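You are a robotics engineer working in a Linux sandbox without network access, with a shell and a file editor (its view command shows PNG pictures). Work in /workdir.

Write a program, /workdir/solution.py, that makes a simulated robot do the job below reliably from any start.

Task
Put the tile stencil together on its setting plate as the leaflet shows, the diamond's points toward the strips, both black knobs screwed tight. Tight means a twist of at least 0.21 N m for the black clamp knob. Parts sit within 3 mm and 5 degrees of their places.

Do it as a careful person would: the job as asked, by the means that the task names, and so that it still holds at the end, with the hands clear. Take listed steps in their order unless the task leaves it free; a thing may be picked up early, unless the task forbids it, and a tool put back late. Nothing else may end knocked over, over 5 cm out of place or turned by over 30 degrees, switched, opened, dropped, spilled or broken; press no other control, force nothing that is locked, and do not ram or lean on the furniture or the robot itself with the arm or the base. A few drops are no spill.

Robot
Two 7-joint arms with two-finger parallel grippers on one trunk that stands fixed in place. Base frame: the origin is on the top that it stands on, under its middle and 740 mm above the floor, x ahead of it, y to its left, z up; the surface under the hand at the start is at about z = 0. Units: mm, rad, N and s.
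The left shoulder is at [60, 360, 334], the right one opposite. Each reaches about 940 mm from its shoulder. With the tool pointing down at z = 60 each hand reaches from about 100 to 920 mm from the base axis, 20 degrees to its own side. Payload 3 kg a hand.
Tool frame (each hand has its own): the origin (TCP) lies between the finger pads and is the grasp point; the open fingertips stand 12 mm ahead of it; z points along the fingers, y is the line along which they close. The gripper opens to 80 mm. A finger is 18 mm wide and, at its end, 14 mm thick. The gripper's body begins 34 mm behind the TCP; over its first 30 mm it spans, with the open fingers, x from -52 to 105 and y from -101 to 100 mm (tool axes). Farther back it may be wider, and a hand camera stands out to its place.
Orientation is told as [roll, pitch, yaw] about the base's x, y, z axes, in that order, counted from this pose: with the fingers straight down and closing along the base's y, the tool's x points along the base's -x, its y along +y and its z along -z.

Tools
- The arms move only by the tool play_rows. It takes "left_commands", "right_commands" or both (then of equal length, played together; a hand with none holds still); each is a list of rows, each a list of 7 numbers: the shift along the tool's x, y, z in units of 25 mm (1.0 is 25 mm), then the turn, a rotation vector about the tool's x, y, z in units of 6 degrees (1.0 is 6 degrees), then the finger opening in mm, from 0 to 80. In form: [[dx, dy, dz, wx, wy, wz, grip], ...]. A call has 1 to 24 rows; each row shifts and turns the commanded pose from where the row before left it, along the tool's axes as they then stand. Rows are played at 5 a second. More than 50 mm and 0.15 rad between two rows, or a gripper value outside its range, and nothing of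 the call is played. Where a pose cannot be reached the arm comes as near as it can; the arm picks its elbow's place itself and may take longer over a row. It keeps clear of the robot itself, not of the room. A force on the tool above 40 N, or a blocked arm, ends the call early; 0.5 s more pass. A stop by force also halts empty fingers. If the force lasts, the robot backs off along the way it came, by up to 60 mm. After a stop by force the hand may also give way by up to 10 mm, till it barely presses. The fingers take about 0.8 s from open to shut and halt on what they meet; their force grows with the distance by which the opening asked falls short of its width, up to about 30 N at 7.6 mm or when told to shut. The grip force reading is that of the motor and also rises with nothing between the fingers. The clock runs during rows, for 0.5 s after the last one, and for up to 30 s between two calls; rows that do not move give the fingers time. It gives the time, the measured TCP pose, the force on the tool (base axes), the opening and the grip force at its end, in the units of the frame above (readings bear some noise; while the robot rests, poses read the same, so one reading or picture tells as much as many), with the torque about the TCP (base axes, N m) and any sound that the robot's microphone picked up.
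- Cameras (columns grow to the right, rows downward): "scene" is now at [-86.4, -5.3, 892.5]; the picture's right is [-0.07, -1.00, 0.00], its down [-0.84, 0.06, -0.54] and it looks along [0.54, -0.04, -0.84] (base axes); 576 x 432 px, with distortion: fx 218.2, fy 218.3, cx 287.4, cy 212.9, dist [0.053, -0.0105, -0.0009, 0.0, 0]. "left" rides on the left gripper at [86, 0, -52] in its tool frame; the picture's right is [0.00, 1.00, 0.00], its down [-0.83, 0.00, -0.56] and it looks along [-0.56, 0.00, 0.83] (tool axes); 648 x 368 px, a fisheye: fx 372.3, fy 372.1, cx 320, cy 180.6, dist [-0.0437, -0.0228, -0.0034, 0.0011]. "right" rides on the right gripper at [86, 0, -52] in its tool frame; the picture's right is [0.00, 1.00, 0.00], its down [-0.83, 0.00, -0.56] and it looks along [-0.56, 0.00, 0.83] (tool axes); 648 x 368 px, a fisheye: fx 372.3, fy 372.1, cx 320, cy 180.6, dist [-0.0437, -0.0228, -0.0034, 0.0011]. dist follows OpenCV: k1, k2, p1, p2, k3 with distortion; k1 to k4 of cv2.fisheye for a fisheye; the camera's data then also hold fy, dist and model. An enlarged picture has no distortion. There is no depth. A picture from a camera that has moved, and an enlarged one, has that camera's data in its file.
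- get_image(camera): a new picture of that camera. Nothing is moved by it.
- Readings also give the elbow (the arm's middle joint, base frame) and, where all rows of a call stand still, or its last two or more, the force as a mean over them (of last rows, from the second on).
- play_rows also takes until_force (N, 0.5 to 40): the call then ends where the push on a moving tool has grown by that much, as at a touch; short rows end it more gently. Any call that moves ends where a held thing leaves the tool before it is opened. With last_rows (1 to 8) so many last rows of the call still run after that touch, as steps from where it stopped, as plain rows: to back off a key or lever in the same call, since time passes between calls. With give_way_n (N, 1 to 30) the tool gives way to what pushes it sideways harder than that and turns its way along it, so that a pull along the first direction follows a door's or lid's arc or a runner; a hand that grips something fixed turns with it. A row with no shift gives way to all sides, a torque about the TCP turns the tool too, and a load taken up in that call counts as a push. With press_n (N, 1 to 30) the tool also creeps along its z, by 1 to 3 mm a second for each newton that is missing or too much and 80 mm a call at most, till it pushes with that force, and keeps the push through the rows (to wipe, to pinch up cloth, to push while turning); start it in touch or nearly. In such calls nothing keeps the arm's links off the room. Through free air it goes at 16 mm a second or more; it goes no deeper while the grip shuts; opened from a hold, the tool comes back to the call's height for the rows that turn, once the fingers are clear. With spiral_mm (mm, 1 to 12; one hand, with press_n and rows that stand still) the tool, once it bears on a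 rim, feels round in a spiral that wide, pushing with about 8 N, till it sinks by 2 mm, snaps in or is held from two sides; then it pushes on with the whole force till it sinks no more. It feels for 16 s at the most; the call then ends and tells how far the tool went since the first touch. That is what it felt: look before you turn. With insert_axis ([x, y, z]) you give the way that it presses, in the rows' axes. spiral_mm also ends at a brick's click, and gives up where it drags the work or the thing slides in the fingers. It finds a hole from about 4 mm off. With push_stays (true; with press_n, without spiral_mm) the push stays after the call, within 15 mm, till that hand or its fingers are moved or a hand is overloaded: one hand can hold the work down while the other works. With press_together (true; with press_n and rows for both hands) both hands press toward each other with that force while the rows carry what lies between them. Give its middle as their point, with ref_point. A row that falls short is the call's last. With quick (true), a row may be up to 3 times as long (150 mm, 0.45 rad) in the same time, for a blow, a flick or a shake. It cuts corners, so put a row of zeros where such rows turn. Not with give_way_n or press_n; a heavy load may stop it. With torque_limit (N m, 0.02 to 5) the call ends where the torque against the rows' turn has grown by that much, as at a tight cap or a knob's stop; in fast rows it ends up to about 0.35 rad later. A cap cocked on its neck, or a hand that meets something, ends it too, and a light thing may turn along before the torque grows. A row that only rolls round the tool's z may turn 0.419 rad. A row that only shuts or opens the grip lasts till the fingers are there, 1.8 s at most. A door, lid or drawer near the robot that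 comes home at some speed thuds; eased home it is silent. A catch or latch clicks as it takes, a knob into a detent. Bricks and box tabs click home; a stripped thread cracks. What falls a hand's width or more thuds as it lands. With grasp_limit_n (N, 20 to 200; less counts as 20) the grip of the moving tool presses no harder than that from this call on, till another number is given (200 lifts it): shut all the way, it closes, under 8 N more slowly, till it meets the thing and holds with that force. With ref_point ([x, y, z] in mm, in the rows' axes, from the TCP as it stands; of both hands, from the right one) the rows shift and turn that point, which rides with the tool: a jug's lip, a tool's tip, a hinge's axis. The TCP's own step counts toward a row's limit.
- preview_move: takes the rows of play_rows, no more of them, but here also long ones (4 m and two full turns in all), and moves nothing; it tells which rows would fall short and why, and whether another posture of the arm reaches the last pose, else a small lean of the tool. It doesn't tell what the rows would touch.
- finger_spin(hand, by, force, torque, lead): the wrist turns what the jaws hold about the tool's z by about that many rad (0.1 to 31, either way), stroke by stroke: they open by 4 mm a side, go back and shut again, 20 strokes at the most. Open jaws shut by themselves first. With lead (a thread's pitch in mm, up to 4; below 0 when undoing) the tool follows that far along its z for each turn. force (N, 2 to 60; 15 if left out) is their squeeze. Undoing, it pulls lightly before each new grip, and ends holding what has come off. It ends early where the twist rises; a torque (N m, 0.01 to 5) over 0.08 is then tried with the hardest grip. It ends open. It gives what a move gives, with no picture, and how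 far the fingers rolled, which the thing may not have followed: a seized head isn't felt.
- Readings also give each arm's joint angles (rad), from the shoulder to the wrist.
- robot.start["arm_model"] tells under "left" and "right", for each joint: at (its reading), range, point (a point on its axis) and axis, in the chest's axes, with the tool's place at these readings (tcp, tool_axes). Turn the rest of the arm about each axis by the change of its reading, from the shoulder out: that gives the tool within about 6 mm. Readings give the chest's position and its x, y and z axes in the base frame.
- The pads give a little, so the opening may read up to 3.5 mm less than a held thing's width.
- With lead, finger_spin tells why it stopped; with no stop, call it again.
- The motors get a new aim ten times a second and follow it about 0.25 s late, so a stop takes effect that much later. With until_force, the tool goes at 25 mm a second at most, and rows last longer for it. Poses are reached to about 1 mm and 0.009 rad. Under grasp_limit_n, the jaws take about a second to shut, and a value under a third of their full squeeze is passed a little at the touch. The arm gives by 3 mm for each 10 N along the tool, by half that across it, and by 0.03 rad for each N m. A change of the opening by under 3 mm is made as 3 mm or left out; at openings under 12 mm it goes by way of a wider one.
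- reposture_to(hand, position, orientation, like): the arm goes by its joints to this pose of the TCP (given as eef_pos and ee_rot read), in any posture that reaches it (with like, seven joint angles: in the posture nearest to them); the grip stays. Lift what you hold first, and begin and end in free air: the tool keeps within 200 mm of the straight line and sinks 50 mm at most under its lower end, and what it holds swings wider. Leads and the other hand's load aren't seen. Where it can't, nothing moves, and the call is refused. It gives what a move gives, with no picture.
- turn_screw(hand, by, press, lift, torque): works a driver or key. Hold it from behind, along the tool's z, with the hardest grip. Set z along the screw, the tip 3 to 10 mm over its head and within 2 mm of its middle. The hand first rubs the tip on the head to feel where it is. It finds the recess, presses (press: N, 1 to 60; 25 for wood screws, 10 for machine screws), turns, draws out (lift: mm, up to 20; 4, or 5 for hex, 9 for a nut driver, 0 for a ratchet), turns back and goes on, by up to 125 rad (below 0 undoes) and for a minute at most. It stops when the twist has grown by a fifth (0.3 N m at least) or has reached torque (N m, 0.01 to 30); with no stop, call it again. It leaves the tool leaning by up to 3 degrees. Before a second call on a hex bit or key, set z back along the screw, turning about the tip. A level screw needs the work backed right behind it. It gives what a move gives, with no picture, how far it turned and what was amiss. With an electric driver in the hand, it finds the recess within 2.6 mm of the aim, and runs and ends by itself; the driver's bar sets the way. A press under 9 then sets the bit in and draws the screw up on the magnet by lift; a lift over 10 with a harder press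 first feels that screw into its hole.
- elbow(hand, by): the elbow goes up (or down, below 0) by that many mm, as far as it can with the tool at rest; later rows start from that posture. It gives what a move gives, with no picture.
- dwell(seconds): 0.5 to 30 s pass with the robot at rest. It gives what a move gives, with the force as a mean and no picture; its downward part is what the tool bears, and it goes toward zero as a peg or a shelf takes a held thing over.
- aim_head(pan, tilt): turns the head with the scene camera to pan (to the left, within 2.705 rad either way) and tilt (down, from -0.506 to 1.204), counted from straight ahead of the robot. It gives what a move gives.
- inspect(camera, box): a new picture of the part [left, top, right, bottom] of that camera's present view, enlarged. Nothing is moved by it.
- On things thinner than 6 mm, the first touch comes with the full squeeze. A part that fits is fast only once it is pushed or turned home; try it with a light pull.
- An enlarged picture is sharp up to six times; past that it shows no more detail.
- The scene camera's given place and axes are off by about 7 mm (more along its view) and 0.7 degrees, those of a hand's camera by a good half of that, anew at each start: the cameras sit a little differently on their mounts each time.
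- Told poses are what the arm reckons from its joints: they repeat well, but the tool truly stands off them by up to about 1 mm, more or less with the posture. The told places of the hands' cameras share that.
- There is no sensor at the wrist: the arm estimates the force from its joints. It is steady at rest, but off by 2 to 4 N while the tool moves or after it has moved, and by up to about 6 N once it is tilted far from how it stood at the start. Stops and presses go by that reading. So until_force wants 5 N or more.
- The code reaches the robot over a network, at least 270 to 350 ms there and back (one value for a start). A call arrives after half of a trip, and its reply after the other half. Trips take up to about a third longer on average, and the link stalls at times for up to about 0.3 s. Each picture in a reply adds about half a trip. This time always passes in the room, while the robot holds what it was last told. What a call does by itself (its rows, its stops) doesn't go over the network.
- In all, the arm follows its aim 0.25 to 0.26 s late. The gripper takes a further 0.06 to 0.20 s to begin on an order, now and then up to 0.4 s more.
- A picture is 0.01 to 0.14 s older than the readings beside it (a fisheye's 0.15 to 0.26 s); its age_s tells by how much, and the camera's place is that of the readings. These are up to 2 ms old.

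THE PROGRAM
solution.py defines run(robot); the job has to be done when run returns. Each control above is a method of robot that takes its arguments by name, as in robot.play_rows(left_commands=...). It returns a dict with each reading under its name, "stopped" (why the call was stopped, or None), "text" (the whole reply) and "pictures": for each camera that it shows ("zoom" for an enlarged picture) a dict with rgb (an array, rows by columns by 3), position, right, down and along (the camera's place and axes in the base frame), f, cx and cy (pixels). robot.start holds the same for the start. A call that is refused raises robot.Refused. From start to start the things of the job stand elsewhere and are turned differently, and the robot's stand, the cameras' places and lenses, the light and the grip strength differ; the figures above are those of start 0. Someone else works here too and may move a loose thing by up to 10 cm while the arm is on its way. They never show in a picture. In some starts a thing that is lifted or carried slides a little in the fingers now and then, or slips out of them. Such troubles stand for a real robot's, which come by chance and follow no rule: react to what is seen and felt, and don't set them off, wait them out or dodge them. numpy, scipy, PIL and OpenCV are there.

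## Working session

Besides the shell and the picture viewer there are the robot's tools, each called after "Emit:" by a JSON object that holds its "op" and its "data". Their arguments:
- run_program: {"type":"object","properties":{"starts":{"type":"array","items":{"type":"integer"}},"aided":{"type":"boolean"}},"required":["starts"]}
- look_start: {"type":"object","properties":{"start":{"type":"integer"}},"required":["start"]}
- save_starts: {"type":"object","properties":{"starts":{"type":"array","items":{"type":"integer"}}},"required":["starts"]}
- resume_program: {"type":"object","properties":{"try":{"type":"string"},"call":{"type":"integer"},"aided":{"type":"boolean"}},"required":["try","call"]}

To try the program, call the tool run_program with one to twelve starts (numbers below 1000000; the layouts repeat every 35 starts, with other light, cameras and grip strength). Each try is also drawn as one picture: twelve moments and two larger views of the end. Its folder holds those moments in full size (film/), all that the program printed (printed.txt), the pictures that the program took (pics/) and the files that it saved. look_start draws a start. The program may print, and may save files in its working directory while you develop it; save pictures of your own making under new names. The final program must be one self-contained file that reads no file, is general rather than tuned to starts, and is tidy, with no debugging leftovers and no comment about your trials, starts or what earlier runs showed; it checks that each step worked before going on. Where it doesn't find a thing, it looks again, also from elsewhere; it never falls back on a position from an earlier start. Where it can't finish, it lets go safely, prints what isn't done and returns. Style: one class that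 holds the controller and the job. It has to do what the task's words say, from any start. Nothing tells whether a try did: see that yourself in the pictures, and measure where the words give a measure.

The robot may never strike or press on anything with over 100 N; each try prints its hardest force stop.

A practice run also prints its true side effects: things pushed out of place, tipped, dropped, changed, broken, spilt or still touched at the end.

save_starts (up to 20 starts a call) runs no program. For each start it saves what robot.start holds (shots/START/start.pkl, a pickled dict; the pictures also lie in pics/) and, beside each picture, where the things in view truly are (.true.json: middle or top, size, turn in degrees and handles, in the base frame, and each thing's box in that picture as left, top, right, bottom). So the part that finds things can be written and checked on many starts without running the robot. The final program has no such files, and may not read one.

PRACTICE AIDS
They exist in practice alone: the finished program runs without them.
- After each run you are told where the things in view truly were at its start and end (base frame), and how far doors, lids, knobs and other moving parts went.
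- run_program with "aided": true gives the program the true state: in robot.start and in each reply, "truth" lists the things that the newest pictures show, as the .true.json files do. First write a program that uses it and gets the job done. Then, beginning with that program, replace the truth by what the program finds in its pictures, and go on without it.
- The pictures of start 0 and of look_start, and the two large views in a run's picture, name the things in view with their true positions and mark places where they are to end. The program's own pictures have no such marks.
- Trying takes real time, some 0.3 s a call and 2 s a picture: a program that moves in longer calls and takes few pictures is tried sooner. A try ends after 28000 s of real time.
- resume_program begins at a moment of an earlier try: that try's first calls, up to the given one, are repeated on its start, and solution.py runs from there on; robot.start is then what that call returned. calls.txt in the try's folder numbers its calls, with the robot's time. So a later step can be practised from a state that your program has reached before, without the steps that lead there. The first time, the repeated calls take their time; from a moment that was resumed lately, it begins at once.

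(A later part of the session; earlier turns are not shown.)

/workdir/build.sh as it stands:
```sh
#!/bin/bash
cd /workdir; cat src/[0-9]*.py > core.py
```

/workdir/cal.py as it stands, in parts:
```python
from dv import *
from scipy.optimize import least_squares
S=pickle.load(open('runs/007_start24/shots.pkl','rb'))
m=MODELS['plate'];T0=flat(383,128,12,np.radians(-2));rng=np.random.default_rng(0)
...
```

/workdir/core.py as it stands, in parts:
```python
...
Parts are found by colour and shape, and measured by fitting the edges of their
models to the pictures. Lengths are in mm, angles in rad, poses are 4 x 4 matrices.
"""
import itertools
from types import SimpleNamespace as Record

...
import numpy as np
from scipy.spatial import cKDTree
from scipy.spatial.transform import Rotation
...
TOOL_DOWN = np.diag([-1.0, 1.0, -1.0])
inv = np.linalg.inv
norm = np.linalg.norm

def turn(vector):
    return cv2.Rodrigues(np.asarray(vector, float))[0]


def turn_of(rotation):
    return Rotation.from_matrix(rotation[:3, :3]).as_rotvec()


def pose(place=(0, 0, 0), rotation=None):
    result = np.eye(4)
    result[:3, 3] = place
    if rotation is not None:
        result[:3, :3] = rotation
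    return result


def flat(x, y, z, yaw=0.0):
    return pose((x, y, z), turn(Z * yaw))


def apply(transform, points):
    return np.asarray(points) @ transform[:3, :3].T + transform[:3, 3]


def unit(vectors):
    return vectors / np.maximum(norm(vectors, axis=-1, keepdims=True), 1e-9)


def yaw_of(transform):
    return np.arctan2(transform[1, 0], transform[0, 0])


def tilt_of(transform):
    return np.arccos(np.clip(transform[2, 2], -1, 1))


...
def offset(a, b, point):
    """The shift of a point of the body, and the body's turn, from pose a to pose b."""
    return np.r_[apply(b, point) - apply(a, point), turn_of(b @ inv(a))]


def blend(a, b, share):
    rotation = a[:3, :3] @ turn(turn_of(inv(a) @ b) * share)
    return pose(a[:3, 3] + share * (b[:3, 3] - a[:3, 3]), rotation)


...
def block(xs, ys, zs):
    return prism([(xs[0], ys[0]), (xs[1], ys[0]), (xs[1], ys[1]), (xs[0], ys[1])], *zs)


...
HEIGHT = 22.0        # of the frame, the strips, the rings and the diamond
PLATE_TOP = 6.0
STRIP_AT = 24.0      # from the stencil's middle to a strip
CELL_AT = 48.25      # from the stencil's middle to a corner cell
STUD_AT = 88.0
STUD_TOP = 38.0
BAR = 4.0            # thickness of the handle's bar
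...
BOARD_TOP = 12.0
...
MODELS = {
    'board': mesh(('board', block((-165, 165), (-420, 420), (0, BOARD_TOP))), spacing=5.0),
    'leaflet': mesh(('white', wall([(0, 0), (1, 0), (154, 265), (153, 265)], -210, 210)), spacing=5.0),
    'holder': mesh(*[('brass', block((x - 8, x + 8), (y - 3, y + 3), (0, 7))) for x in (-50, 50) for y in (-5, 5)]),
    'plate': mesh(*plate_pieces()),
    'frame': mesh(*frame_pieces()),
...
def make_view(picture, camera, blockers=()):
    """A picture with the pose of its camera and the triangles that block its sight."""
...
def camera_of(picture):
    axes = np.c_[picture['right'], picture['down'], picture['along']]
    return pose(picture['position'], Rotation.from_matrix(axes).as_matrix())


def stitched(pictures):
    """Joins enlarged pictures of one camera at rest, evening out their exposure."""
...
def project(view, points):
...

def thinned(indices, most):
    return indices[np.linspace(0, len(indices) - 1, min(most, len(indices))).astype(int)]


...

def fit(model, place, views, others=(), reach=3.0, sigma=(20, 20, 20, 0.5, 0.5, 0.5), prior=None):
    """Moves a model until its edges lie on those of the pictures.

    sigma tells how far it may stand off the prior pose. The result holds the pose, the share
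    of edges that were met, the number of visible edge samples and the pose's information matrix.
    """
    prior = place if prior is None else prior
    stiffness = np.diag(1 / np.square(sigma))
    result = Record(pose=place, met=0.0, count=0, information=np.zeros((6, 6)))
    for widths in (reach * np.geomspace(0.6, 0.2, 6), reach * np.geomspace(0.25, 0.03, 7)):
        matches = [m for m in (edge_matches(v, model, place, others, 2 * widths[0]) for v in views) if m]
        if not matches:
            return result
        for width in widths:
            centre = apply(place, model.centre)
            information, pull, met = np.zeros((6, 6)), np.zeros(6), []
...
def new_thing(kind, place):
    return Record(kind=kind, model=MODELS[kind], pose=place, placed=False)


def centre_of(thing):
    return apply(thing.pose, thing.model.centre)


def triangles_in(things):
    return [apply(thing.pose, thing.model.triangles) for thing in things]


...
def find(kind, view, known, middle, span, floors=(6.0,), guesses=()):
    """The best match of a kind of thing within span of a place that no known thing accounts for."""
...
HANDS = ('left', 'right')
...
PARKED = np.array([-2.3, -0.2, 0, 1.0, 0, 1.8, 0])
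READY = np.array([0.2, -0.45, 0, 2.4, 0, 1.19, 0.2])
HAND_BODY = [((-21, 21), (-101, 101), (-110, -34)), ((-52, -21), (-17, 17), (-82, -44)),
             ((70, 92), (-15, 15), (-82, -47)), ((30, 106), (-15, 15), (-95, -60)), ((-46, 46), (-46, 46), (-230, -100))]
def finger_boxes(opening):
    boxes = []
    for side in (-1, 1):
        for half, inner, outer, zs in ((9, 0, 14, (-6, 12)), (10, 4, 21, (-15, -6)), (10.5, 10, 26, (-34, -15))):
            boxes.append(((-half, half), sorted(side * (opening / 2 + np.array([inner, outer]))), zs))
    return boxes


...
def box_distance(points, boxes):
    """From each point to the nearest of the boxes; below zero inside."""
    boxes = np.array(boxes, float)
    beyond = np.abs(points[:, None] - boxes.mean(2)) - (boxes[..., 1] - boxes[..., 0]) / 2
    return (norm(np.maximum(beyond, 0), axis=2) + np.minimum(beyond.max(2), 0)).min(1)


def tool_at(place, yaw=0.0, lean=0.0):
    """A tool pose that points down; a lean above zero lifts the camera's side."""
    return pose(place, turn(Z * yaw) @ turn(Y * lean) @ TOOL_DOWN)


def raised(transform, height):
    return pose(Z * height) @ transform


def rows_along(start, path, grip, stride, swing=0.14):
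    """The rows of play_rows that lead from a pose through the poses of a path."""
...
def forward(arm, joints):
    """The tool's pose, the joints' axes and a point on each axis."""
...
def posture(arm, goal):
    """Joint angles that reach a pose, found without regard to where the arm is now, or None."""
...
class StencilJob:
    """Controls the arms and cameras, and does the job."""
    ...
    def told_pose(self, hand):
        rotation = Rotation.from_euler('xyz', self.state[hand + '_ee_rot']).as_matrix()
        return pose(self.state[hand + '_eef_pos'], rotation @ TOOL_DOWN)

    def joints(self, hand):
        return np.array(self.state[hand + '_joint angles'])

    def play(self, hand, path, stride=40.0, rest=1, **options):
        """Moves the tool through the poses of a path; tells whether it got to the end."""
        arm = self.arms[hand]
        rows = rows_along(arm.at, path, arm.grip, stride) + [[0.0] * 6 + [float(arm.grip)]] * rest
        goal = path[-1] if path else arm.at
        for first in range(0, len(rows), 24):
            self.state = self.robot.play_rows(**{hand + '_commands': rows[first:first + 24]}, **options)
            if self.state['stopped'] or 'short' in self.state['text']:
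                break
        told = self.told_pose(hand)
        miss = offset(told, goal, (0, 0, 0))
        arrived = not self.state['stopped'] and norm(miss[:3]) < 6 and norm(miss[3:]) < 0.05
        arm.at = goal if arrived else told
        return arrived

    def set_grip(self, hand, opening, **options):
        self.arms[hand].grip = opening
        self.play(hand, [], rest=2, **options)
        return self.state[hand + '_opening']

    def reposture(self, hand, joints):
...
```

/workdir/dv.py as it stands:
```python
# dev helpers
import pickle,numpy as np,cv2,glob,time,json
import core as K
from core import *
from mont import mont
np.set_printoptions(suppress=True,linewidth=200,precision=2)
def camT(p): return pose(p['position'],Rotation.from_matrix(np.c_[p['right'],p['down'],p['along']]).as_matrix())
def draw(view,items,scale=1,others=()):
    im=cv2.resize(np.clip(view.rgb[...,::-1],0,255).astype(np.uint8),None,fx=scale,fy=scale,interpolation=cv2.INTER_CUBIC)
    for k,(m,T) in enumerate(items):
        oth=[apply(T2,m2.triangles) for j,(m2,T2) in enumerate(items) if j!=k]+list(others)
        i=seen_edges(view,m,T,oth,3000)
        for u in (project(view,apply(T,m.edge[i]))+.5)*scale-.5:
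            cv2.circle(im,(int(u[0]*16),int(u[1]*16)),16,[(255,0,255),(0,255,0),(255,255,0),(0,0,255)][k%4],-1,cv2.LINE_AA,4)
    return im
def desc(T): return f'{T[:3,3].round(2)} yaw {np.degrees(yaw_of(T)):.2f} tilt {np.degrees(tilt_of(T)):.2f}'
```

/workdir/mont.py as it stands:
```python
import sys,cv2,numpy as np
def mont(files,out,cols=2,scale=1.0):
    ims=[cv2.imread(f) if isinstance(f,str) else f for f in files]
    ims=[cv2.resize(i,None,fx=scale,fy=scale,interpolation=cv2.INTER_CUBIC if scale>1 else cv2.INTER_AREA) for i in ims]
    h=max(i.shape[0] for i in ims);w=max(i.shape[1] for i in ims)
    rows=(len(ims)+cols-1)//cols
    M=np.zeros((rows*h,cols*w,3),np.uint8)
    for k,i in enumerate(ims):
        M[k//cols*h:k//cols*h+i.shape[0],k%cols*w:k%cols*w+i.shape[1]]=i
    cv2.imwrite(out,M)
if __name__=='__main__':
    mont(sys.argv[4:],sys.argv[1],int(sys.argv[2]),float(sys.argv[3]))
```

```bash
cd /workdir && cat > t1.py <<'E'
from dv import *
log,arms=pickle.load(open('runs/009_start24/log.pkl','rb'))
boxes=HAND_BODY+finger_boxes(24)
line=np.c_[np.full(45,60),np.full(45,360),np.arange(45)*8]
for x in (248,303):
 for yc in (315,365,415):
  for h in HANDS:
    out=[]
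    for dy in (-48,0,48):
      for lean in (-45,-30,-15,0,15,30,45):
        ok=''
        for yaw in (np.pi/2,-np.pi/2):
            g=tool_at((x,yc+dy,30),yaw,np.radians(lean)*np.sign(yaw))
            if apply(g,np.array(list(itertools.product(*[(0,1)]*3)))[:,None,:]*np.diff(np.array(boxes),axis=2)[...,0]+np.array(boxes)[...,0])[...,2].min()<13: continue
            q=posture(arms[h],g);q2=posture(arms[h],raised(g,60))
            if q is not None and q2 is not None: ok+='+' if yaw>0 else '-'
        d=box_distance(apply(inv(g),line),boxes).min()
        if ok: out.append(f'{dy}/{lean}{ok}:{d:.0f}')
    print(x,yc,h,' '.join(out))
print(tool_at((0,0,0),np.pi/2,.5)[:3,2])
E
python3 t1.py
```

```text
248 315 left -48/-45-:134
248 315 right -48/-45-:134 -48/-30+-:127 -48/-15+-:119 -48/0+-:113 -48/15+-:98 -48/30+-:89 0/-45-:103 0/-30+-:97 0/-15+-:93 0/0+-:90 0/15+-:87 48/-45-:87 48/-30+-:87 48/-15+-:87 48/0+-:87 48/15+-:87
248 365 left 
248 365 right -48/-45-:102 -48/-30+-:97 -48/-15+-:93 -48/0+-:90 -48/15+-:87 0/-45-:87 0/-30+-:87 0/-15+-:87 0/0+-:87 48/-45-:87 48/-30+-:87 48/-15+-:87 48/0+-:93
248 415 left 48/45+:142
248 415 right -48/-45-:87 -48/-30+-:87 -48/-15+-:87 -48/0+-:87 0/-45-:87 0/-30+-:87 0/-15+-:87 0/0+-:93 48/-45-:88 48/-30+-:92 48/-15+-:103
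303 315 left -48/-45-:175 -48/-30-:169 0/-45-:152 48/-45-:142 48/45+:143
303 315 right -48/-45-:175 -48/-30+-:169 -48/-15+-:164 -48/0+-:159 -48/15+-:149 -48/30+-:143 0/-45-:152 0/-30+-:149 0/-15+-:146 0/0+-:144 0/15+-:142 48/-45-:142 48/-30+-:142 48/-15+-:142 48/0+-:142
303 365 left -48/-45-:151 0/-45-:142 0/45+:143 48/45+:155
303 365 right -48/-45-:151 -48/-30+-:148 -48/-15+-:146 -48/0+-:144 -48/15+-:142 0/-45-:142 0/-30+-:142 0/-15+-:142 0/0+-:142 48/-45-:142 48/-30+-:142 48/-15+-:142
303 415 left -48/-45-:142 -48/45+:143 0/45+:156 48/30+-:175 48/45+:181
303 415 right -48/-45-:142 -48/-30+-:142 -48/-15+-:142 -48/0+-:142 0/-45-:142 0/-30+-:142 0/-15+-:142 48/-45-:142 48/-30+:145
[-0.   -0.48 -0.88]
```

```bash
cd /workdir && cat > solution.py <<'E'
import sys,os
sys.path.insert(0,'/workdir')
from core import *
import pickle
def run(robot):
    j=StencilJob(robot);log=[]
    for h in HANDS:
        j.play(h,[raised(j.arms[h].at,400-j.arms[h].at[2,3])]);j.reposture(h,PARKED)
    for h in HANDS[::-1]:
        arm=j.arms[h];j.reposture(h,READY)
        for yc in (315,365,415):
          for yaw in (np.pi/2,-np.pi/2):
            line=''
            for dy in (-50,0,50):
              for lean in (-30,-15,0,15,30):
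                g=tool_at((248,yc+dy,31),yaw,np.radians(lean)*np.sign(yaw))
                mid=tool_at((340,200 if h=='right' else 330,130),yaw,np.radians(lean)*np.sign(yaw))
                qa,qb=posture(arm,arm.at),posture(arm,mid)
                path=([forward(arm,qa+s*(qb-qa))[0] for s in np.linspace(0,1,7)[1:]] if qb is not None else [mid])+[raised(g,60),g]
                r=robot.preview_move(**{h+'_commands':rows_along(arm.at,path,24,1e4,10)});t=r['text']
                line+='O' if 'every row' in t else 'p' if 'another posture' in t else '.'
                log.append((h,yc,yaw,dy,lean,t))
              line+=' '
            print(h,yc,round(yaw),line)
        if h=='left':
            for yaw in (np.pi/2,-np.pi/2):
              for y in (315,365):
                g=tool_at((248,y,100),yaw);e=Rotation.from_matrix(g[:3,:3]@TOOL_DOWN).as_euler('xyz')
                try:
                    j.state=robot.reposture_to(hand=h,position=g[:3,3].tolist(),orientation=e.tolist());arm.at=j.told_pose(h)
                    print(yaw,y,j.joints(h),j.state['left_elbow'],robot.preview_move(left_commands=rows_along(arm.at,[raised(g,-69)],24,1e4,10))['text'])
                    robot.get_image(camera='scene')
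                    j.reposture(h,READY)
                except robot.Refused as x: print(yaw,y,'refused',x)
        j.reposture(h,PARKED)
    pickle.dump(log,open('log.pkl','wb'))
E
```

```text
(no output)
```

Emit:
{"op": "run_program", "data": {"starts": [24]}}

```text
start 24: the program ran to its end; ended at 106 s after 192 calls; force stops 0; side effects: none; picture: runs/010_start24/film.png
truly, at the start (base frame, mm): setting plate middle [383.0, 128.0, 19.0], turned -2.0 degrees; stencil frame middle [459.0, -180.0, 31.0], turned 179.0 degrees; brass strip middle [248.0, 415.0, 23.0], turned -90.0 degrees; copper strip middle [303.0, 415.0, 23.0], turned -90.0 degrees; brass strip middle [413.0, 415.0, 23.0], turned -90.0 degrees; copper strip middle [358.0, 415.0, 23.0], turned -90.0 degrees; brass ring middle [303.0, -20.0, 23.0], turned -90.0 degrees; brass ring middle [135.0, -80.0, 11.0], turned -125.0 degrees; brass ring middle [208.0, -16.0, 23.0], turned 165.0 degrees; brass ring middle [298.0, -101.0, 23.0], turned 141.0 degrees; copper diamond middle [137.0, -185.0, 11.0], turned -62.0 degrees; stencil handle middle [478.0, 415.0, 37.0], turned -90.0 degrees; black clamp knob middle [168.0, -236.0, 13.0], turned -99.0 degrees; black clamp knob middle [310.0, -258.0, 22.0], turned 102.0 degrees; stencil leaflet middle [637.0, 166.0, 133.0], turned -90.0 degrees; stencil ware board middle [353.0, 150.0, 10.0], turned -90.0 degrees
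truly, at the end (base frame, mm): setting plate middle [383.0, 128.0, 19.0], turned -2.0 degrees; stencil frame middle [459.0, -180.0, 31.0], turned 179.0 degrees; brass strip middle [248.0, 415.0, 23.0], turned -90.0 degrees; copper strip middle [303.0, 415.0, 23.0], turned -90.0 degrees; brass strip middle [413.0, 415.0, 23.0], turned -90.0 degrees; copper strip middle [358.0, 415.0, 23.0], turned -90.0 degrees; brass ring middle [303.0, -20.0, 23.0], turned -90.0 degrees; brass ring middle [135.0, -80.0, 11.0], turned -125.0 degrees; brass ring middle [208.0, -16.0, 23.0], turned 165.0 degrees; brass ring middle [298.0, -101.0, 23.0], turned 141.0 degrees; copper diamond middle [137.0, -185.0, 11.0], turned -62.0 degrees; stencil handle middle [478.0, 415.0, 37.0], turned -90.0 degrees; black clamp knob middle [168.0, -236.0, 13.0], turned -99.0 degrees; black clamp knob middle [310.0, -258.0, 22.0], turned 102.0 degrees
right 315 2 OOOO. O.... ..... 
right 315 -2 OOpO. ..... ..... 
right 365 2 O.... ..... ..... 
right 365 -2 ..... ..... ..... 
right 415 2 ..... ..... ..... 
right 415 -2 ..... ..... ..... 
left 315 2 Oppp. ..... ..... 
left 315 -2 Oppp. ..... ..... 
left 365 2 ..... ..... ...pp 
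left 365 -2 ..... ..... ..ppp 
left 415 2 ..... ...pp ppppO 
left 415 -2 ..... ..ppp ppppO 
1.5707963267948966 315 refused it found no way there; nothing moved
1.5707963267948966 365 refused it found no way there; nothing moved
-1.5707963267948966 315 refused it found no way there; nothing moved
-1.5707963267948966 365 refused it found no way there; nothing moved
```

```bash
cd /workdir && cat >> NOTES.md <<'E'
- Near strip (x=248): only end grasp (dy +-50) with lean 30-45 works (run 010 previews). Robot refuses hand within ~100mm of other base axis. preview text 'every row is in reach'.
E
python3 - <<'E'
s=open('src/10_geom.py').read()
s=s.replace("import itertools\n","import heapq\nimport itertools\n").replace("from scipy.spatial import cKDTree","from scipy.optimize import least_squares\nfrom scipy.spatial import cKDTree")
s=s.replace('''def blend(a, b, share):''','''def apart(a, b):
    """The distance and the angle between two poses."""
    change = inv(a) @ b
    return norm(change[:3, 3]), norm(turn(change[:3, :3]))


def raised(transform, height):
    return pose(Z * height) @ transform


def blend(a, b, share):''').replace('''def turn(vector):
    return cv2.Rodrigues(np.asarray(vector, float))[0]
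''','''def turn(vector):
    return cv2.Rodrigues(np.asarray(vector, float))[0]
''').replace("norm(turn(change[:3, :3]))","norm(turn_of(change))")
open('src/10_geom.py','w').write(s)
s=open('src/30_vision.py').read()
s=s.replace("def fit(model, place, views, others=(), reach=3.0, sigma=(20, 20, 20, 0.5, 0.5, 0.5), prior=None):","def fit(model, place, views, others, reach, sigma, prior=None):")
s=s.replace("""    sigma tells how far it may stand off the prior pose. The result holds the pose, the share
    of edges that were met, the number of visible edge samples and the pose's information matrix.
""","""    sigma tells how far it may stand off the prior pose: six spreads in base axes, or their
    covariance. The result holds the pose and the share of edges that were met.
""").replace("stiffness = np.diag(1 / np.square(sigma))","stiffness = inv(sigma if np.ndim(sigma) == 2 else np.diag(np.square(sigma)))")
open('src/30_vision.py','w').write(s)
E
cat > src/50_hand.py <<'E'


# ---------------------------------------------------------------- the robot

HANDS = ('left', 'right')
CAMERA = pose((86.4, 0, -52), Rotation.from_matrix([[0, -0.827, -0.562], [1, 0, 0], [0, -0.562, 0.827]]).as_matrix())
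PARKED = np.array([-2.3, -0.2, 0, 1.0, 0, 1.8, 0])
READY = np.array([0.2, -0.45, 0, 2.4, 0, 1.19, 0.2])
HAND_BODY = [((-21, 21), (-101, 101), (-110, -34)), ((-52, -21), (-17, 17), (-82, -44)),
             ((70, 92), (-15, 15), (-82, -47)), ((30, 106), (-15, 15), (-95, -60)),
             ((-46, 46), (-46, 46), (-230, -100))]
CUBE = np.array(list(itertools.product((0, 1), repeat=3)))


def finger_boxes(opening):
    boxes = []
    for side in (-1, 1):
        for half, inner, outer, zs in ((9, 0, 14, (-6, 12)), (10, 4, 21, (-15, -6)), (10.5, 10, 26, (-34, -15))):
            boxes.append(((-half, half), sorted(side * (opening / 2 + np.array([inner, outer]))), zs))
    return boxes


def hand_boxes(opening):
    return np.array(HAND_BODY + finger_boxes(opening), float)


def box_corners(boxes):
    return (boxes[:, None, :, 0] + CUBE * (boxes[:, None, :, 1] - boxes[:, None, :, 0])).reshape(-1, 3)


def finger_triangles(tool, opening):
    faces = np.array([face for box in finger_boxes(opening) for face in block(*box)])
    return apply(tool, np.r_[faces[:, :3], faces[:, [0, 2, 3]]])


def box_distance(points, boxes):
    """From each point to the nearest of the boxes; below zero inside."""
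    beyond = np.abs(points[:, None] - boxes.mean(2)) - (boxes[..., 1] - boxes[..., 0]) / 2
    return (norm(np.maximum(beyond, 0), axis=2) + np.minimum(beyond.max(2), 0)).min(1)


def tool_at(place, yaw=0.0, lean=0.0):
    """A tool pose that points down; a lean above zero lifts the camera's side."""
    return pose(place, turn(Z * yaw) @ turn(Y * lean) @ TOOL_DOWN)


def backed(tool, distance):
    return tool @ pose(-Z * distance)


def stops_along(start, path, stride, swing=0.14):
    """The poses of a path from its start on, with more of them put in to keep the steps short."""
    stops = [start]
    for goal in path:
        distance, angle = apart(start, goal)
        count = int(max(1, np.ceil(distance / stride), np.ceil(angle / swing)))
        stops += [blend(start, goal, (i + 1) / count) for i in range(count)]
        start = goal
    return stops


def rows_through(stops, grip):
    steps = [inv(a) @ b for a, b in zip(stops, stops[1:])]
    return [[*(step[:3, 3] / 25).tolist(), *(turn_of(step) / np.radians(6)).tolist(), float(grip)] for step in steps]


def forward(arm, joints):
    """The tool's pose, the joints' axes and a point on each axis."""
    chain, axes, points = np.eye(4), [], []
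    for axis, point, angle in zip(arm.axes, arm.points, joints - arm.zero):
        axes.append(chain[:3, :3] @ axis)
        points.append(chain[:3, :3] @ point + chain[:3, 3])
        rotation = turn(axis * angle)
        chain = chain @ pose(point - rotation @ point, rotation)
    return chain @ arm.tool, np.array(axes), np.array(points)


def solve(arm, goal, joints):
    """Joint angles near the given ones that reach a pose with the elbow up, or None."""
    low, high = arm.limits.T + np.array([[1], [-1]]) * (0.1, 0.1, 0.1, 0.025, 0.1, 0.06, 0.12)
    for attempt in range(25):
        tool, axes, points = forward(arm, joints)
        miss = np.r_[(goal[:3, 3] - tool[:3, 3]) / 300, cv2.Rodrigues(goal[:3, :3] @ tool[:3, :3].T)[0].ravel()]
        if attempt > 1 and np.abs(miss).max() < 2e-3:
            return joints
        jacobian = np.r_[np.cross(axes, tool[:3, 3] - points).T / 300, axes.T]
        drift = -joints * (0, 0, 0.4, 0, 0, 0, 0) * (attempt < 5)
        step = drift + jacobian.T @ np.linalg.solve(jacobian @ jacobian.T + 5e-4 * np.eye(6), miss - jacobian @ drift)
        joints = np.clip(joints + step * min(1, 0.5 / (np.abs(step).max() + 1e-9)), low, high)
    return None


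def posture(arm, goal):
    """Joint angles that reach a pose, found without regard to where the arm is now, or None."""
    heading = np.angle(complex(*(goal[:2, 3] - 200 * goal[:2, 2] - arm.points[0, :2])))
    seed = np.array([heading * arm.axes[0, 2], 0.2, 0, 2.1, 0, 0.85, 0])
    tool, axes, _ = forward(arm, seed)
    change = tool[:3, :3].T @ goal[:3, :3]
    roll = np.arctan2(change[1, 0] - change[0, 1], change[0, 0] + change[1, 1]) * np.sign(axes[6] @ tool[:3, 2])
    middle = arm.limits[6].mean()
    seed[6] = (roll - middle + np.pi) % (2 * np.pi) - np.pi + middle
    return solve(arm, goal, np.clip(seed, *arm.limits.T))


# ---------------------------------------------------------------- how the parts are held and where they go

def seats(xy, z, yaws):
    return [[flat(x, y, z, yaw) for yaw in np.radians(yaws)] for x, y in xy]


ROUND = range(0, 360, 15)
STRIP_HOLDS = [((0, 0, 14), (0, 0, 7.5), 0), ((50, 0, 18.5), (0, 0, 7.5), 1.5), ((-50, 0, 18.5), (0, 0, 7.5), 1.5)]
CELL_HOLDS = [((0, 0, 17.5), (0, 0, 7.5), 0), ((0, 0, 11), (0, 0, 3), 2)]
KNOB_HOLDS = [((0, 0, 13.5), (0, 0, 6), 0), ((0, 0, 12), (5, 0, 8), 2), ((0, 0, 12), (-5, 0, 8), 2)]

# The leaflet's steps. holds: a point of the part, the point between the pads that goes there, and a cost.
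# seats: for each part of the kind, its equivalent poses. entry: the height over its seat at which it first
# touches. release: the greatest height over its seat at which it may be let go.
PARTS = {
    'frame': Record(width=4, holds=[((0, y, 16), (0, 0, 0), 0) for y in (-73, 73)], yaws=(0, 180),
                    seats=seats([(0, 0)], PLATE_TOP, range(0, 360, 90)), entry=8, release=0),
    'brass strip': Record(width=3, holds=STRIP_HOLDS, yaws=(0, 180),
                          seats=seats([(0, STRIP_AT), (0, -STRIP_AT)], 0, (0, 180)), entry=HEIGHT, release=6),
    'copper strip': Record(width=3, holds=STRIP_HOLDS, yaws=(0, 180),
                           seats=seats([(STRIP_AT, 0), (-STRIP_AT, 0)], 0, (90, 270)), entry=HEIGHT, release=4),
    'ring': Record(width=44, holds=CELL_HOLDS, yaws=ROUND,
                   seats=seats(itertools.product((CELL_AT, -CELL_AT), repeat=2), 0, ROUND), entry=HEIGHT, release=15),
    'diamond': Record(width=31, holds=CELL_HOLDS, yaws=range(0, 360, 90),
                      seats=seats([(0, 0)], 0, range(45, 360, 90)), entry=HEIGHT, release=15),
    'handle': Record(width=28, holds=[((0, 0, 35), (0, 0, 3), 0)], yaws=range(0, 360, 30),
                     seats=seats([(0, 0)], HEIGHT, (0, 180)), entry=STUD_TOP - HEIGHT, release=0),
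    'knob': Record(width=27.5, holds=KNOB_HOLDS, yaws=ROUND,
                   seats=seats([(STUD_AT, 0), (-STUD_AT, 0)], HEIGHT + BAR, ROUND), entry=STUD_TOP - HEIGHT - BAR,
                   release=0)}


def grasps(kind):
    """The ways to hold a kind of part: the tool's pose in the part's axes, and a cost."""
    part = PARTS[kind]
    for (spot, pad, cost), yaw, lean in itertools.product(part.holds, np.radians(part.yaws), range(-165, 180, 15)):
        if abs(lean) <= 45 or not (kind == 'frame' or 'strip' in kind):
            yield Record(tool=tool_at(spot, yaw, np.radians(lean)) @ pose(-np.array(pad)), yaw=yaw, lean=lean,
                         width=part.width,
                         cost=cost + min(abs(lean), 45) / 30 + (abs(np.cos(yaw)) if kind == 'handle' else 0))


def canonical(kind, place):
    """Of the poses that look alike, the one that is nearest to upright and has a level y axis."""
    if kind in ('ring', 'diamond') and place[2, 2] < 0:
        place = place @ pose(Z * HEIGHT, turn(X * np.pi))
    if kind in ('ring', 'knob'):
        place = place @ flat(0, 0, 0, np.arctan2(place[2, 1], place[2, 0]))
    return place
E
cat > src/60_ctrl.py <<'E'


class Setback(Exception):
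    """A step went wrong in a way that a fresh look and another try may mend."""


class Failure(Exception):
    """The job cannot be finished."""


class StencilJob:
    """Controls the arms and cameras, and does the job."""

    def __init__(self, robot):
        self.robot = robot
        self.state = robot.start
        self.arms = {}
        for hand in HANDS:
            model, chest = robot.start['arm_model'][hand], np.array(robot.start['chest position'])
            self.arms[hand] = Record(
                axes=unit(np.array(model['axis'])), points=model['point'] + chest, zero=np.array(model['at']),
                limits=np.array(model['range']), tool=pose(model['tcp'] + chest, np.array(model['tool_axes']).T),
                at=self.told_pose(hand), grip=80.0, parked=False, mount=np.eye(4), load=None, hold=None)
        self.things = []
        self.scene_fix = np.eye(4)

    # ------------------------------------------------------------ the world as it is known

    def thing(self, kind):
        return next((t for t in self.things if t.kind == kind), None)

    def resting(self, *apart_from):
        """The things that are in no hand."""
        excluded = [*apart_from, *(arm.load for arm in self.arms.values())]
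        return [t for t in self.things if not any(t is other for other in excluded)]

    def over_ground(self, points):
        """The heights of points over the board, or over the table beside it."""
        board = self.thing('board')
        if board is None:
            return points[..., 2]
        inside = (np.abs(apply(inv(board.pose), points)[..., :2]) < board.model.corners.max(0)[:2]).all(-1)
        return points[..., 2] - BOARD_TOP * inside

    def gaps(self, tool, opening, things):
        """How far the hand stays from the ground and from things."""
        boxes = hand_boxes(opening)
        corners = apply(tool, box_corners(boxes))
        low, high = corners.min(0) - 25, corners.max(0) + 25
        ground, gap = min(25.0, self.over_ground(corners).min()), 25.0
        for thing in things:
            centre = centre_of(thing)
            if norm(centre - np.clip(centre, low, high)) > thing.model.radius:
                continue
            points = apply(inv(tool) @ thing.pose, thing.model.edge if thing.kind == 'board' else thing.model.cloud)
            points = points[(np.abs(points - (27, 0, -109)) < (104, 126, 146)).all(1)]
            if len(points):
                gap = min(gap, box_distance(points, boxes).min())
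        return ground, gap

    def load_gap(self, model, place, things):
        """How far a part at this pose stays from things other than the board."""
        centre = apply(place, model.centre)
        clouds = [apply(t.pose, t.model.cloud) for t in things
                  if t.kind != 'board' and norm(centre_of(t) - centre) < t.model.radius + model.radius + 50]
        if not clouds:
            return 50.0
        points = apply(place, thinned(model.cloud, 200))
        return min(50.0, cKDTree(np.concatenate(clouds), balanced_tree=False).query(points, distance_upper_bound=50)[0].min())

    def trunk_gap(self, tool):
        """How much room the hand has toward the arms' bases and the head's pole."""
        heights = np.arange(0, 400, 10.0)
        posts = [(*arm.points[0, :2], 90) for arm in self.arms.values()] + [(0, 0, 25)]
        return min(box_distance(apply(inv(tool), np.outer(heights, Z) + (x, y, 0)), hand_boxes(40)).min() - radius
                   for x, y, radius in posts)

    # ------------------------------------------------------------ moving

    def told_pose(self, hand):
        rotation = Rotation.from_euler('xyz', self.state[hand + '_ee_rot']).as_matrix()
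        return pose(self.state[hand + '_eef_pos'], rotation @ TOOL_DOWN)

    def joints(self, hand):
        return np.array(self.state[hand + '_joint angles'])

    def play(self, hand, path, stride=40.0, rest=0, **options):
        """Moves the tool through the poses of a path; tells whether it got to the end."""
        arm = self.arms[hand]
        stops = stops_along(arm.at, path, stride)
        stops += stops[-1:] * rest
        for first in range(0, len(stops) - 1, 24):
            batch = stops[first:first + 25]
            self.state = self.robot.play_rows(**{hand + '_commands': rows_through(batch, arm.grip)}, **options)
            distance, angle = apart(self.told_pose(hand), batch[-1])
            if self.state['stopped'] or distance > 6 or angle > 0.06:
                arm.at = self.told_pose(hand)
                return False
            arm.at = batch[-1]
        return True

    def move(self, hand, path, **options):
        if not self.play(hand, path, **options):
            raise Setback(f"the {hand} arm did not get through: {self.state['stopped']}")

    def feel(self, hand, goal, force=8.0):
        """Moves slowly and stops at a touch; returns how far short of the goal the tool is then."""
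        arrived = self.play(hand, [goal], stride=4.0, until_force=force)
        return 0.0 if arrived else apart(self.arms[hand].at, goal)[0]

    def set_grip(self, hand, opening):
        self.arms[hand].grip = opening
        self.play(hand, [], rest=3)
        return self.state[hand + '_opening']

    def in_reach(self, hand, path):
        stops = [self.arms[hand].at, *thinned(np.array(path[:-3] or path[:1]), 20), *path[-3:]]
        reply = self.robot.preview_move(**{hand + '_commands': rows_through(stops, self.arms[hand].grip)})
        return not any('short' in key for key in reply)

    def reposture(self, hand, joints, goal=None):
        goal = forward(self.arms[hand], joints)[0] if goal is None else goal
        angles = Rotation.from_matrix(goal[:3, :3] @ TOOL_DOWN).as_euler('xyz')
        try:
            self.state = self.robot.reposture_to(hand=hand, position=goal[:3, 3].tolist(),
                                                 orientation=angles.tolist(), like=joints.tolist())
        except self.robot.Refused:
            return False
        self.arms[hand].at = self.told_pose(hand)
        return not self.state['stopped']

    def route(self, hand, goal):
        """A path to the goal that takes the hand and its load over everything, or None."""
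        arm, things = self.arms[hand], self.resting()

        def is_free(tool):
            if min(self.gaps(tool, arm.grip, things)) < 14:
                return False
            return not arm.load or self.load_gap(arm.load.model, tool @ arm.hold, things) > 12

        for height in (0, 70, 90, 110, 140, 180, 240, 320):
            ends = [raised(tool, max(0, height - tool[2, 3])) for tool in (arm.at, goal)]
            if not all(map(is_free, ends)):
                continue
            first, last = solve(arm, ends[0], self.joints(hand)), posture(arm, ends[1])
            if first is None or last is None:
                continue
            arc = [forward(arm, joints)[0] for joints in np.linspace(first, last, 25)]
            count = int(np.ceil(sum(np.max(np.divide(apart(a, b), (36, 0.125))) for a, b in zip(arc, arc[1:]))))
            path = [forward(arm, joints)[0] for joints in np.linspace(first, last, count + 1)[1:-1]]
            levels = np.linspace(ends[0][2, 3], ends[1][2, 3], count + 1)[1:-1]
            path = [raised(tool, level - tool[2, 3]) for tool, level in zip(path, levels)]
            if all(is_free(tool) and self.trunk_gap(tool) > 0 for tool in path):
                return [ends[0]] * (height > arm.at[2, 3]) + path + [ends[1]] * (height > goal[2, 3]) + [goal]
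        return None

    def travel(self, hand, goal, onward=()):
        """Takes the tool to a goal from which it can go onward; tells whether there was a way."""
        self.wake(hand)
        path = self.route(hand, goal)
        if path is None or not self.in_reach(hand, path + list(onward)):
            return False
        self.move(hand, path, rest=2)
        return True

    def park(self, hand):
        """Swings an arm out of the way and out of the scene camera's sight."""
        arm = self.arms[hand]
        if arm.parked:
            return
        self.move(hand, self.route(hand, forward(arm, READY)[0]) or [raised(arm.at, max(0, 330 - arm.at[2, 3]))])
        arm.parked = self.reposture(hand, PARKED)

    def wake(self, hand):
        """Makes this the arm that works, with the other one parked."""
        for other in HANDS:
            if other != hand and not self.arms[other].load:
                self.park(other)
        if self.arms[hand].parked:
            if not self.reposture(hand, READY):
                raise Setback(f'the {hand} arm found no way to the table')
            self.arms[hand].parked = False

    # ------------------------------------------------------------ looking

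    def look(self, hand):
        """A view from a hand's camera. Its told place is steadier than the tool's own reading."""
        arm = self.arms[hand]
        picture = self.robot.get_image(camera=hand)['pictures'][hand]
        told = camera_of(picture)
        tool = told @ inv(CAMERA)
        view = make_view(picture, told @ arm.mount, [finger_triangles(tool, self.state[hand + '_opening'])])
        view.tool = tool
        arm.at = blend(arm.at, tool, 0.7)
        return view

    def settled(self, kind, place, eye, limit):
        """Slides a pose along the line of sight, by limit at most, until it rests on the ground."""
        ray = eye - apply(place, MODELS[kind].centre)
        shifts = np.outer(np.arange(-limit, limit, 0.25), ray / ray[2])
        heights = self.over_ground(apply(place, thinned(MODELS[kind].edge, 300)) + shifts[:, None])
        first = np.argmax(np.quantile(heights, 0.02, axis=1) > -0.1)
        return canonical(kind, pose(shifts[first] * (first > 0)) @ place)

    def scene_views(self):
        """The scene camera's whole picture, and a finer one of the table in front of the robot."""
        for hand in HANDS:
            self.park(hand)
        self.state = self.robot.aim_head(pan=0.03, tilt=1.08)
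        picture = self.robot.get_image(camera='scene')['pictures']['scene']
        whole = make_view(picture, self.scene_fix @ camera_of(picture))
        tiles = []
        for y in (430, 60, -310):
            spots = project(whole, np.array([(x, y + dy, 0) for x in (70, 690) for dy in (-170, 170)]))
            box = np.clip([spots.min(0), spots.max(0)], 0, whole.size).round().astype(int).ravel().tolist()
            tiles.append(self.robot.inspect(camera='scene', box=box)['pictures']['zoom'])
        return whole, make_view(stitched(tiles), whole.camera)

    def find_bench(self):
        """Finds the board, the plate and the leaflet, and sets the cameras right by them."""
        for attempt in range(3):
            whole, fine = self.scene_views()
            board = find('board', fine, [], *TABLE, floors=(0.0,))
            plate = find('plate', fine, [], *TABLE, floors=(BOARD_TOP,))
            if min(board.score, plate.score) > 0.4:
                break
        else:
            raise Failure('the board and the setting plate were not found')
        seen = fit(MODELS['board'], board.pose, [fine], [], 3, (10, 10, 15, 0.03, 0.03, 0.05)).pose
        levelled = flat(*seen[:2, 3], 0, yaw_of(seen)) @ inv(seen)
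        self.things = [new_thing('board', levelled @ seen)]
        self.things.append(new_thing('plate', self.settled('plate', levelled @ plate.pose, fine.eye, 30)))
        leaflet = find('leaflet', whole, [], (620, 50, 0), (200, 500), floors=(0.0,))
        if leaflet.score > 0.4:
            self.things.append(new_thing('leaflet', levelled @ leaflet.pose))
        rough = self.thing('plate').pose
        for hand in HANDS:
            self.calibrate(hand)
        exact = self.thing('plate').pose
        shift = flat(*exact[:2, 3], 0, yaw_of(exact)) @ inv(flat(*rough[:2, 3], 0, yaw_of(rough)))
        for thing in self.resting(self.thing('plate')):
            thing.pose = shift @ thing.pose
        self.scene_fix = shift @ levelled
        fine.camera = self.scene_fix @ fine.camera
        fine.eye = fine.camera[:3, 3]
        return fine

    def calibrate(self, hand):
        """Finds how a hand's camera sits on its mount, from several views of the plate."""
        arm, plate = self.arms[hand], self.thing('plate')
        heading = np.angle(complex(*(plate.pose[:2, 3] - arm.points[0, :2])))
        sights = []
        for yaw, lean, distance in ((0, -0.3, 290), (1.0, -0.3, 290), (1.0, 0, 220), (0, 0.1, 190), (-0.6, -0.5, 260),
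                                    (-1.4, 0, 220), (-1.4, -0.3, 290), (-2.3, -0.3, 260), (0.5, -0.5, 260)):
            tool = tool_at((0, 0, 0), heading + yaw * arm.axes[0, 2], lean)
            camera = tool @ CAMERA
            tool[:3, 3] = centre_of(plate) - distance * camera[:3, 2] - camera[:3, 3]
            if len(sights) < 7 and self.travel(hand, tool):
                view = self.look(hand)
                found = find('plate', view, [], centre_of(plate), 130, floors=(BOARD_TOP,))
                if found.score > 0.4:
                    seen = fit(plate.model, found.pose, [view], [], 1.5, (8, 8, 8, 0.03, 0.03, 0.03)).pose
                    quarters = np.round((yaw_of(plate.pose) - yaw_of(seen)) / (np.pi / 2))
                    sights.append((view.camera, inv(view.camera) @ seen @ flat(0, 0, 0, quarters * np.pi / 2)))
        if len(sights) < 4:
            raise Failure(f'the {hand} camera did not see the setting plate')

        def misses(unknowns):
            mount, place = pose(unknowns[:3], turn(unknowns[3:6])), flat(*unknowns[6:8], BOARD_TOP, unknowns[8])
            return np.concatenate([offset(place, camera @ mount @ seen, Z * 6) * (1, 1, 1, 80, 80, 120)
                                   for camera, seen in sights] + [unknowns[:3] / 20])

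        start = np.r_[np.zeros(6), plate.pose[:2, 3], yaw_of(plate.pose)]
        best = least_squares(misses, start, loss='soft_l1', f_scale=0.5, x_scale='jac').x
        arm.mount = pose(best[:3], turn(best[3:6]))
        plate.pose = flat(*best[6:8], BOARD_TOP, best[8])

    def take_stock(self, view):
        """Finds all loose parts afresh in a view of the whole table."""
        self.things = [t for t in self.things if t.placed or t.kind not in PARTS]
        for kind in sorted(PARTS, key=lambda kind: -MODELS[kind].radius):
            for _ in range(len(PARTS[kind].seats) - sum(t.kind == kind for t in self.things)):
                found = find(kind, view, self.things, *TABLE)
                if found.score < 0.4:
                    break
                self.things.append(new_thing(kind, self.settled(kind, found.pose, view.eye, 30)))

    def observe(self, thing, view, span, floors=(6.0,)):
        """Measures a loose part from close by; tells whether it was seen."""
        found = find(thing.kind, view, self.resting(thing), centre_of(thing), span, floors, [thing.pose])
        if found.score > 0.45:
            thing.pose = self.settled(thing.kind, found.pose, view.eye, 2.5)
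        return found.score > 0.45
E
cat > src/70_job.py <<'E'

    # ------------------------------------------------------------ planning

    def tool_cost(self, hand, tool, opening, things):
        """What it costs to bring the hand to a pose along its own axis; infinite where it cannot be done."""
        room = self.trunk_gap(tool)
        joints = posture(self.arms[hand], tool) if room > 0 else None
        if joints is None or solve(self.arms[hand], backed(tool, 70), joints) is None:
            return np.inf
        ground, gap = np.min([self.gaps(backed(tool, distance), opening, things) for distance in (0, 15, 35)], 0)
        if min(ground, gap) < 0.8:
            return np.inf
        margin = np.minimum(joints - self.arms[hand].limits[:, 0], self.arms[hand].limits[:, 1] - joints)
        strain = np.maximum(0, 1 - margin / (0.3, 0.3, 0.3, 0.2, 0.3, 0.2, 0.6)).sum() + 2 * max(0, 1 - joints[3])
        return 2 / ground + 4 / gap + 2 * strain + 3 * max(0, 1 - room / 40) + abs(joints[2])

    def base_for(self, kind):
        return self.thing('plate' if kind == 'frame' else 'frame')

    def best_seating(self, hand, thing, grasp, seat, memory):
        """The best way to bring a part, held so, to its seat: the cost, its pose there and the height of release."""
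        things, best = self.resting(thing), (np.inf, None, 0)
        if thing.kind == 'knob' and grasp[2, 2] > -0.99:
            return best
        for local in seat:
            place = self.base_for(thing.kind).pose @ local
            key = hand, (place @ grasp).round(2).tobytes()
            if key not in memory:
                opening = PARTS[thing.kind].width + 2
                lifts = (lift for lift in np.arange(0, PARTS[thing.kind].release + 0.1, 0.5)
                         if min(self.gaps(raised(place, lift) @ grasp, opening, things)) > 1.5)
                lift = next(lifts, None) if tilt_of(place @ grasp) > 2.2 else None
                memory[key] = (np.inf, 0) if lift is None else (
                    self.tool_cost(hand, raised(place, lift + 3) @ grasp, opening, things), lift)
            cost, lift = memory[key]
            if thing.kind == 'frame':
                cost += 3 * abs(place[0, 0])
            if thing.kind in ('ring', 'knob'):
                cost += 0.2 * abs(np.arccos(np.clip(-(place @ grasp)[0, 0], -1, 1)))
            if cost < best[0]:
                best = cost, local, lift
        return best

    def free_spots(self, thing):
        """Places on the board, in easy reach, where a part can be put down."""
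        board, things = self.thing('board'), self.resting(thing)
        spots = []
        for x, y in itertools.product(range(-90, 121, 30), range(-360, 361, 30)):
            place = board.pose @ flat(x, y, BOARD_TOP)
            reach = min(norm(place[:2, 3] - arm.points[0, :2]) for arm in self.arms.values())
            room = self.load_gap(thing.model, place, things)
            if room > 20 and reach > 290:
                spots.append((-room + 0.03 * norm(centre_of(thing) - place[:3, 3]) + 0.05 * abs(x), x, y))
        return [apply(board.pose, (x, y, BOARD_TOP)) for _, x, y in sorted(spots)[:3]]

    def best_rest(self, hand, thing, grasp, memory):
        """The best way to put a part down nearer to upright and within easy reach: the cost and its pose."""
        if id(thing) not in memory:
            memory[id(thing)] = self.free_spots(thing)
        tilts = {0: 0, 15: 1, -15: 1}
        if tilt_of(thing.pose) > 2.0:
            tilts.update({90: 3, -90: 3, 105: 4, -105: 4})
        best = np.inf, None
        for (tilt, cost), spot, yaw in itertools.product(tilts.items(), memory[id(thing)], range(0, 360, 45)):
            if abs(grasp.lean + tilt) > 50 or cost >= best[0]:
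                continue
            rotation = turn(Z * np.radians(yaw)) @ turn(Y * np.radians(tilt)) @ turn(-Z * grasp.yaw)
            place = pose(spot - Z * (thing.model.corners @ rotation[2]).min(), rotation)
            key = hand, (place @ grasp.tool).round(2).tobytes()
            if key not in memory:
                memory[key] = self.tool_cost(hand, place @ grasp.tool, grasp.width + 14, self.resting(thing))
            if cost + memory[key] < best[0]:
                best = cost + memory[key], place
        return best

    def plans(self, things, seat):
        """Ways to fetch one of these parts toward a seat, the best first."""
        queue, memory = [], {}
        for thing, hand in itertools.product(things, HANDS):
            for grasp in grasps(thing.kind):
                tool = thing.pose @ grasp.tool
                if tilt_of(tool) > 2.2:
                    distance, angle = apart(self.arms[hand].at, backed(tool, LOOK_BACK))
                    change = 3.0 if self.arms[hand].parked else min(1.0, distance / 60 + angle) + 0.1 * angle
                    plan = Record(thing=thing, hand=hand, grasp=grasp, tool=tool, stage='pick', rest=None)
                    queue.append((grasp.cost + change + np.pi - tilt_of(tool), len(queue), plan))
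        heapq.heapify(queue)
        while queue:
            cost, order, plan = heapq.heappop(queue)
            if plan.stage == 'ready':
                yield plan
                continue
            if plan.stage == 'pick':
                plan.stage = 'seat'
                extra = self.tool_cost(plan.hand, plan.tool, plan.grasp.width + STRADDLE, self.resting())
            elif plan.stage == 'seat':
                extra = self.best_seating(plan.hand, plan.thing, plan.grasp.tool, seat, memory)[0]
                plan.stage, extra = ('ready', extra) if extra < np.inf else ('rest', 12)
            else:
                plan.stage = 'ready'
                extra, plan.rest = self.best_rest(plan.hand, plan.thing, plan.grasp, memory)
            if extra < np.inf:
                heapq.heappush(queue, (cost + extra, order, plan))

    # ------------------------------------------------------------ taking and putting down

    def loose(self, kind):
        return [t for t in self.resting() if t.kind == kind and not t.placed]

    def approach(self, kind, seat):
        """Brings a hand over a part, measures it and returns the plan for taking it."""
        choice, seen_by = self.loose(kind), None
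        for _ in range(6):
            for plan in itertools.islice(self.plans(choice, seat), 40):
                arm, above = self.arms[plan.hand], backed(plan.tool, LOOK_BACK)
                distance, angle = apart(arm.at, above)
                if seen_by == plan.hand and distance < 40 and angle < 0.5:
                    if self.in_reach(plan.hand, [backed(plan.tool, 30), plan.tool]):
                        return plan
                elif self.travel(plan.hand, above, [plan.tool]):
                    break
            else:
                raise Setback(f'no way to take a {kind}')
            view = self.look(plan.hand)
            choice, seen_by = [plan.thing], plan.hand
            if not self.observe(plan.thing, view, 25):
                raise Setback(f'the {kind} is not where it was')
            for other in self.resting(plan.thing):
                near = norm(centre_of(other) - plan.tool[:3, 3]) < 90 + other.model.radius
                if near and other.kind in PARTS and not other.placed:
                    self.observe(other, view, 15)
        raise Setback(f'found no steady grasp of the {kind}')

    def measure_hold(self, hand, view):
        """Measures how the part sits in the fingers."""
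        arm = self.arms[hand]
        axes = np.kron(np.eye(2), view.tool[:3, :3])
        sigma = axes @ np.diag(np.square((4, 1.5, 4, 0.05, 0.2, 0.05))) @ axes.T
        others = triangles_in(t for t in self.resting() if t.kind != 'board')
        found = measure(arm.load.model, view.tool @ arm.hold, view, others, 3, sigma)
        if found.score < 0.55:
            for x, z, angle in itertools.product((0, -6, 6), (0, 6), (0, -0.1, 0.1, -0.25, 0.25, -0.5, 0.5)):
                slid = view.tool @ pose((x, 0, z), turn(Y * angle)) @ arm.hold
                found = max(found, measure(arm.load.model, slid, view, others, 4, sigma), key=lambda f: f.score)
        if found.score < 0.35:
            raise Setback(f'the {arm.load.kind} is not in the fingers')
        arm.hold = inv(view.tool) @ found.pose
        arm.load.pose = found.pose

    def take(self, plan):
        hand, arm = plan.hand, self.arms[plan.hand]
        arm.grip = min(80.0, plan.grasp.width + STRADDLE)
        self.move(hand, [backed(plan.tool, 32)], stride=15, rest=2)
        if self.feel(hand, plan.tool) > 2.5:
            raise Setback(f'the fingers met something on the way to the {plan.thing.kind}')
        opening = self.set_grip(hand, 0.0)
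        if not -5 < opening - plan.grasp.width < 3.5:
            raise Setback(f'the fingers missed the {plan.thing.kind}')
        arm.load, arm.hold = plan.thing, inv(plan.grasp.tool)
        lifted = raised(arm.at, 14)
        self.move(hand, stops_along(arm.at, [lifted], 5)[1:] + [backed(lifted, 35)], stride=12, rest=2)
        self.measure_hold(hand, self.look(hand))

    def let_go(self, hand, width):
        """Opens the fingers a little and draws the hand back to where it sees the part."""
        arm = self.arms[hand]
        arm.load.pose = canonical(arm.load.kind, arm.at @ arm.hold)
        arm.load = None
        self.set_grip(hand, width + 12)
        self.move(hand, [backed(arm.at, 24)], stride=8)
        arm.grip = 80.0
        self.move(hand, [backed(arm.at, 36)], stride=18, rest=2)

    def put_down(self, plan):
        hand, arm = plan.hand, self.arms[plan.hand]
        tool = plan.rest @ plan.grasp.tool
        if not self.travel(hand, raised(tool, 25), [tool]):
            raise Setback(f'no way to put the {plan.thing.kind} down')
        self.measure_hold(hand, self.look(hand))
        height = self.over_ground(apply(arm.at @ arm.hold, plan.thing.model.corners)).min()
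        self.feel(hand, raised(arm.at, -height), 6.0)
        self.let_go(hand, plan.grasp.width)
        self.observe(plan.thing, self.look(hand), 40)

    # ------------------------------------------------------------ assembling

    def measure_base(self, base, view, hand=None):
        """Measures the plate, or the frame on it, and moves the parts that it holds along with it."""
        others = triangles_in(t for t in self.resting(base) if t.kind != 'board')
        if hand:
            others.append(apply(view.tool @ self.arms[hand].hold, self.arms[hand].load.model.triangles))
        found = measure(base.model, base.pose, view, others, 3, (3, 3, 0.5, 0.003, 0.003, 0.03))
        if found.score < 0.3:
            raise Setback(f'the {base.kind} is not where it was')
        change = found.pose @ inv(base.pose)
        for thing in self.things:
            if thing is base or thing.placed:
                thing.pose = change @ thing.pose

    def insert(self, hand, seat):
        """Lines the held part up over its seat by sight and lowers it in."""
        arm = self.arms[hand]
        thing, part, base = arm.load, PARTS[arm.load.kind], self.base_for(arm.load.kind)
        cost, local, release = self.best_seating(hand, thing, inv(arm.hold), seat, {})
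        if local is None:
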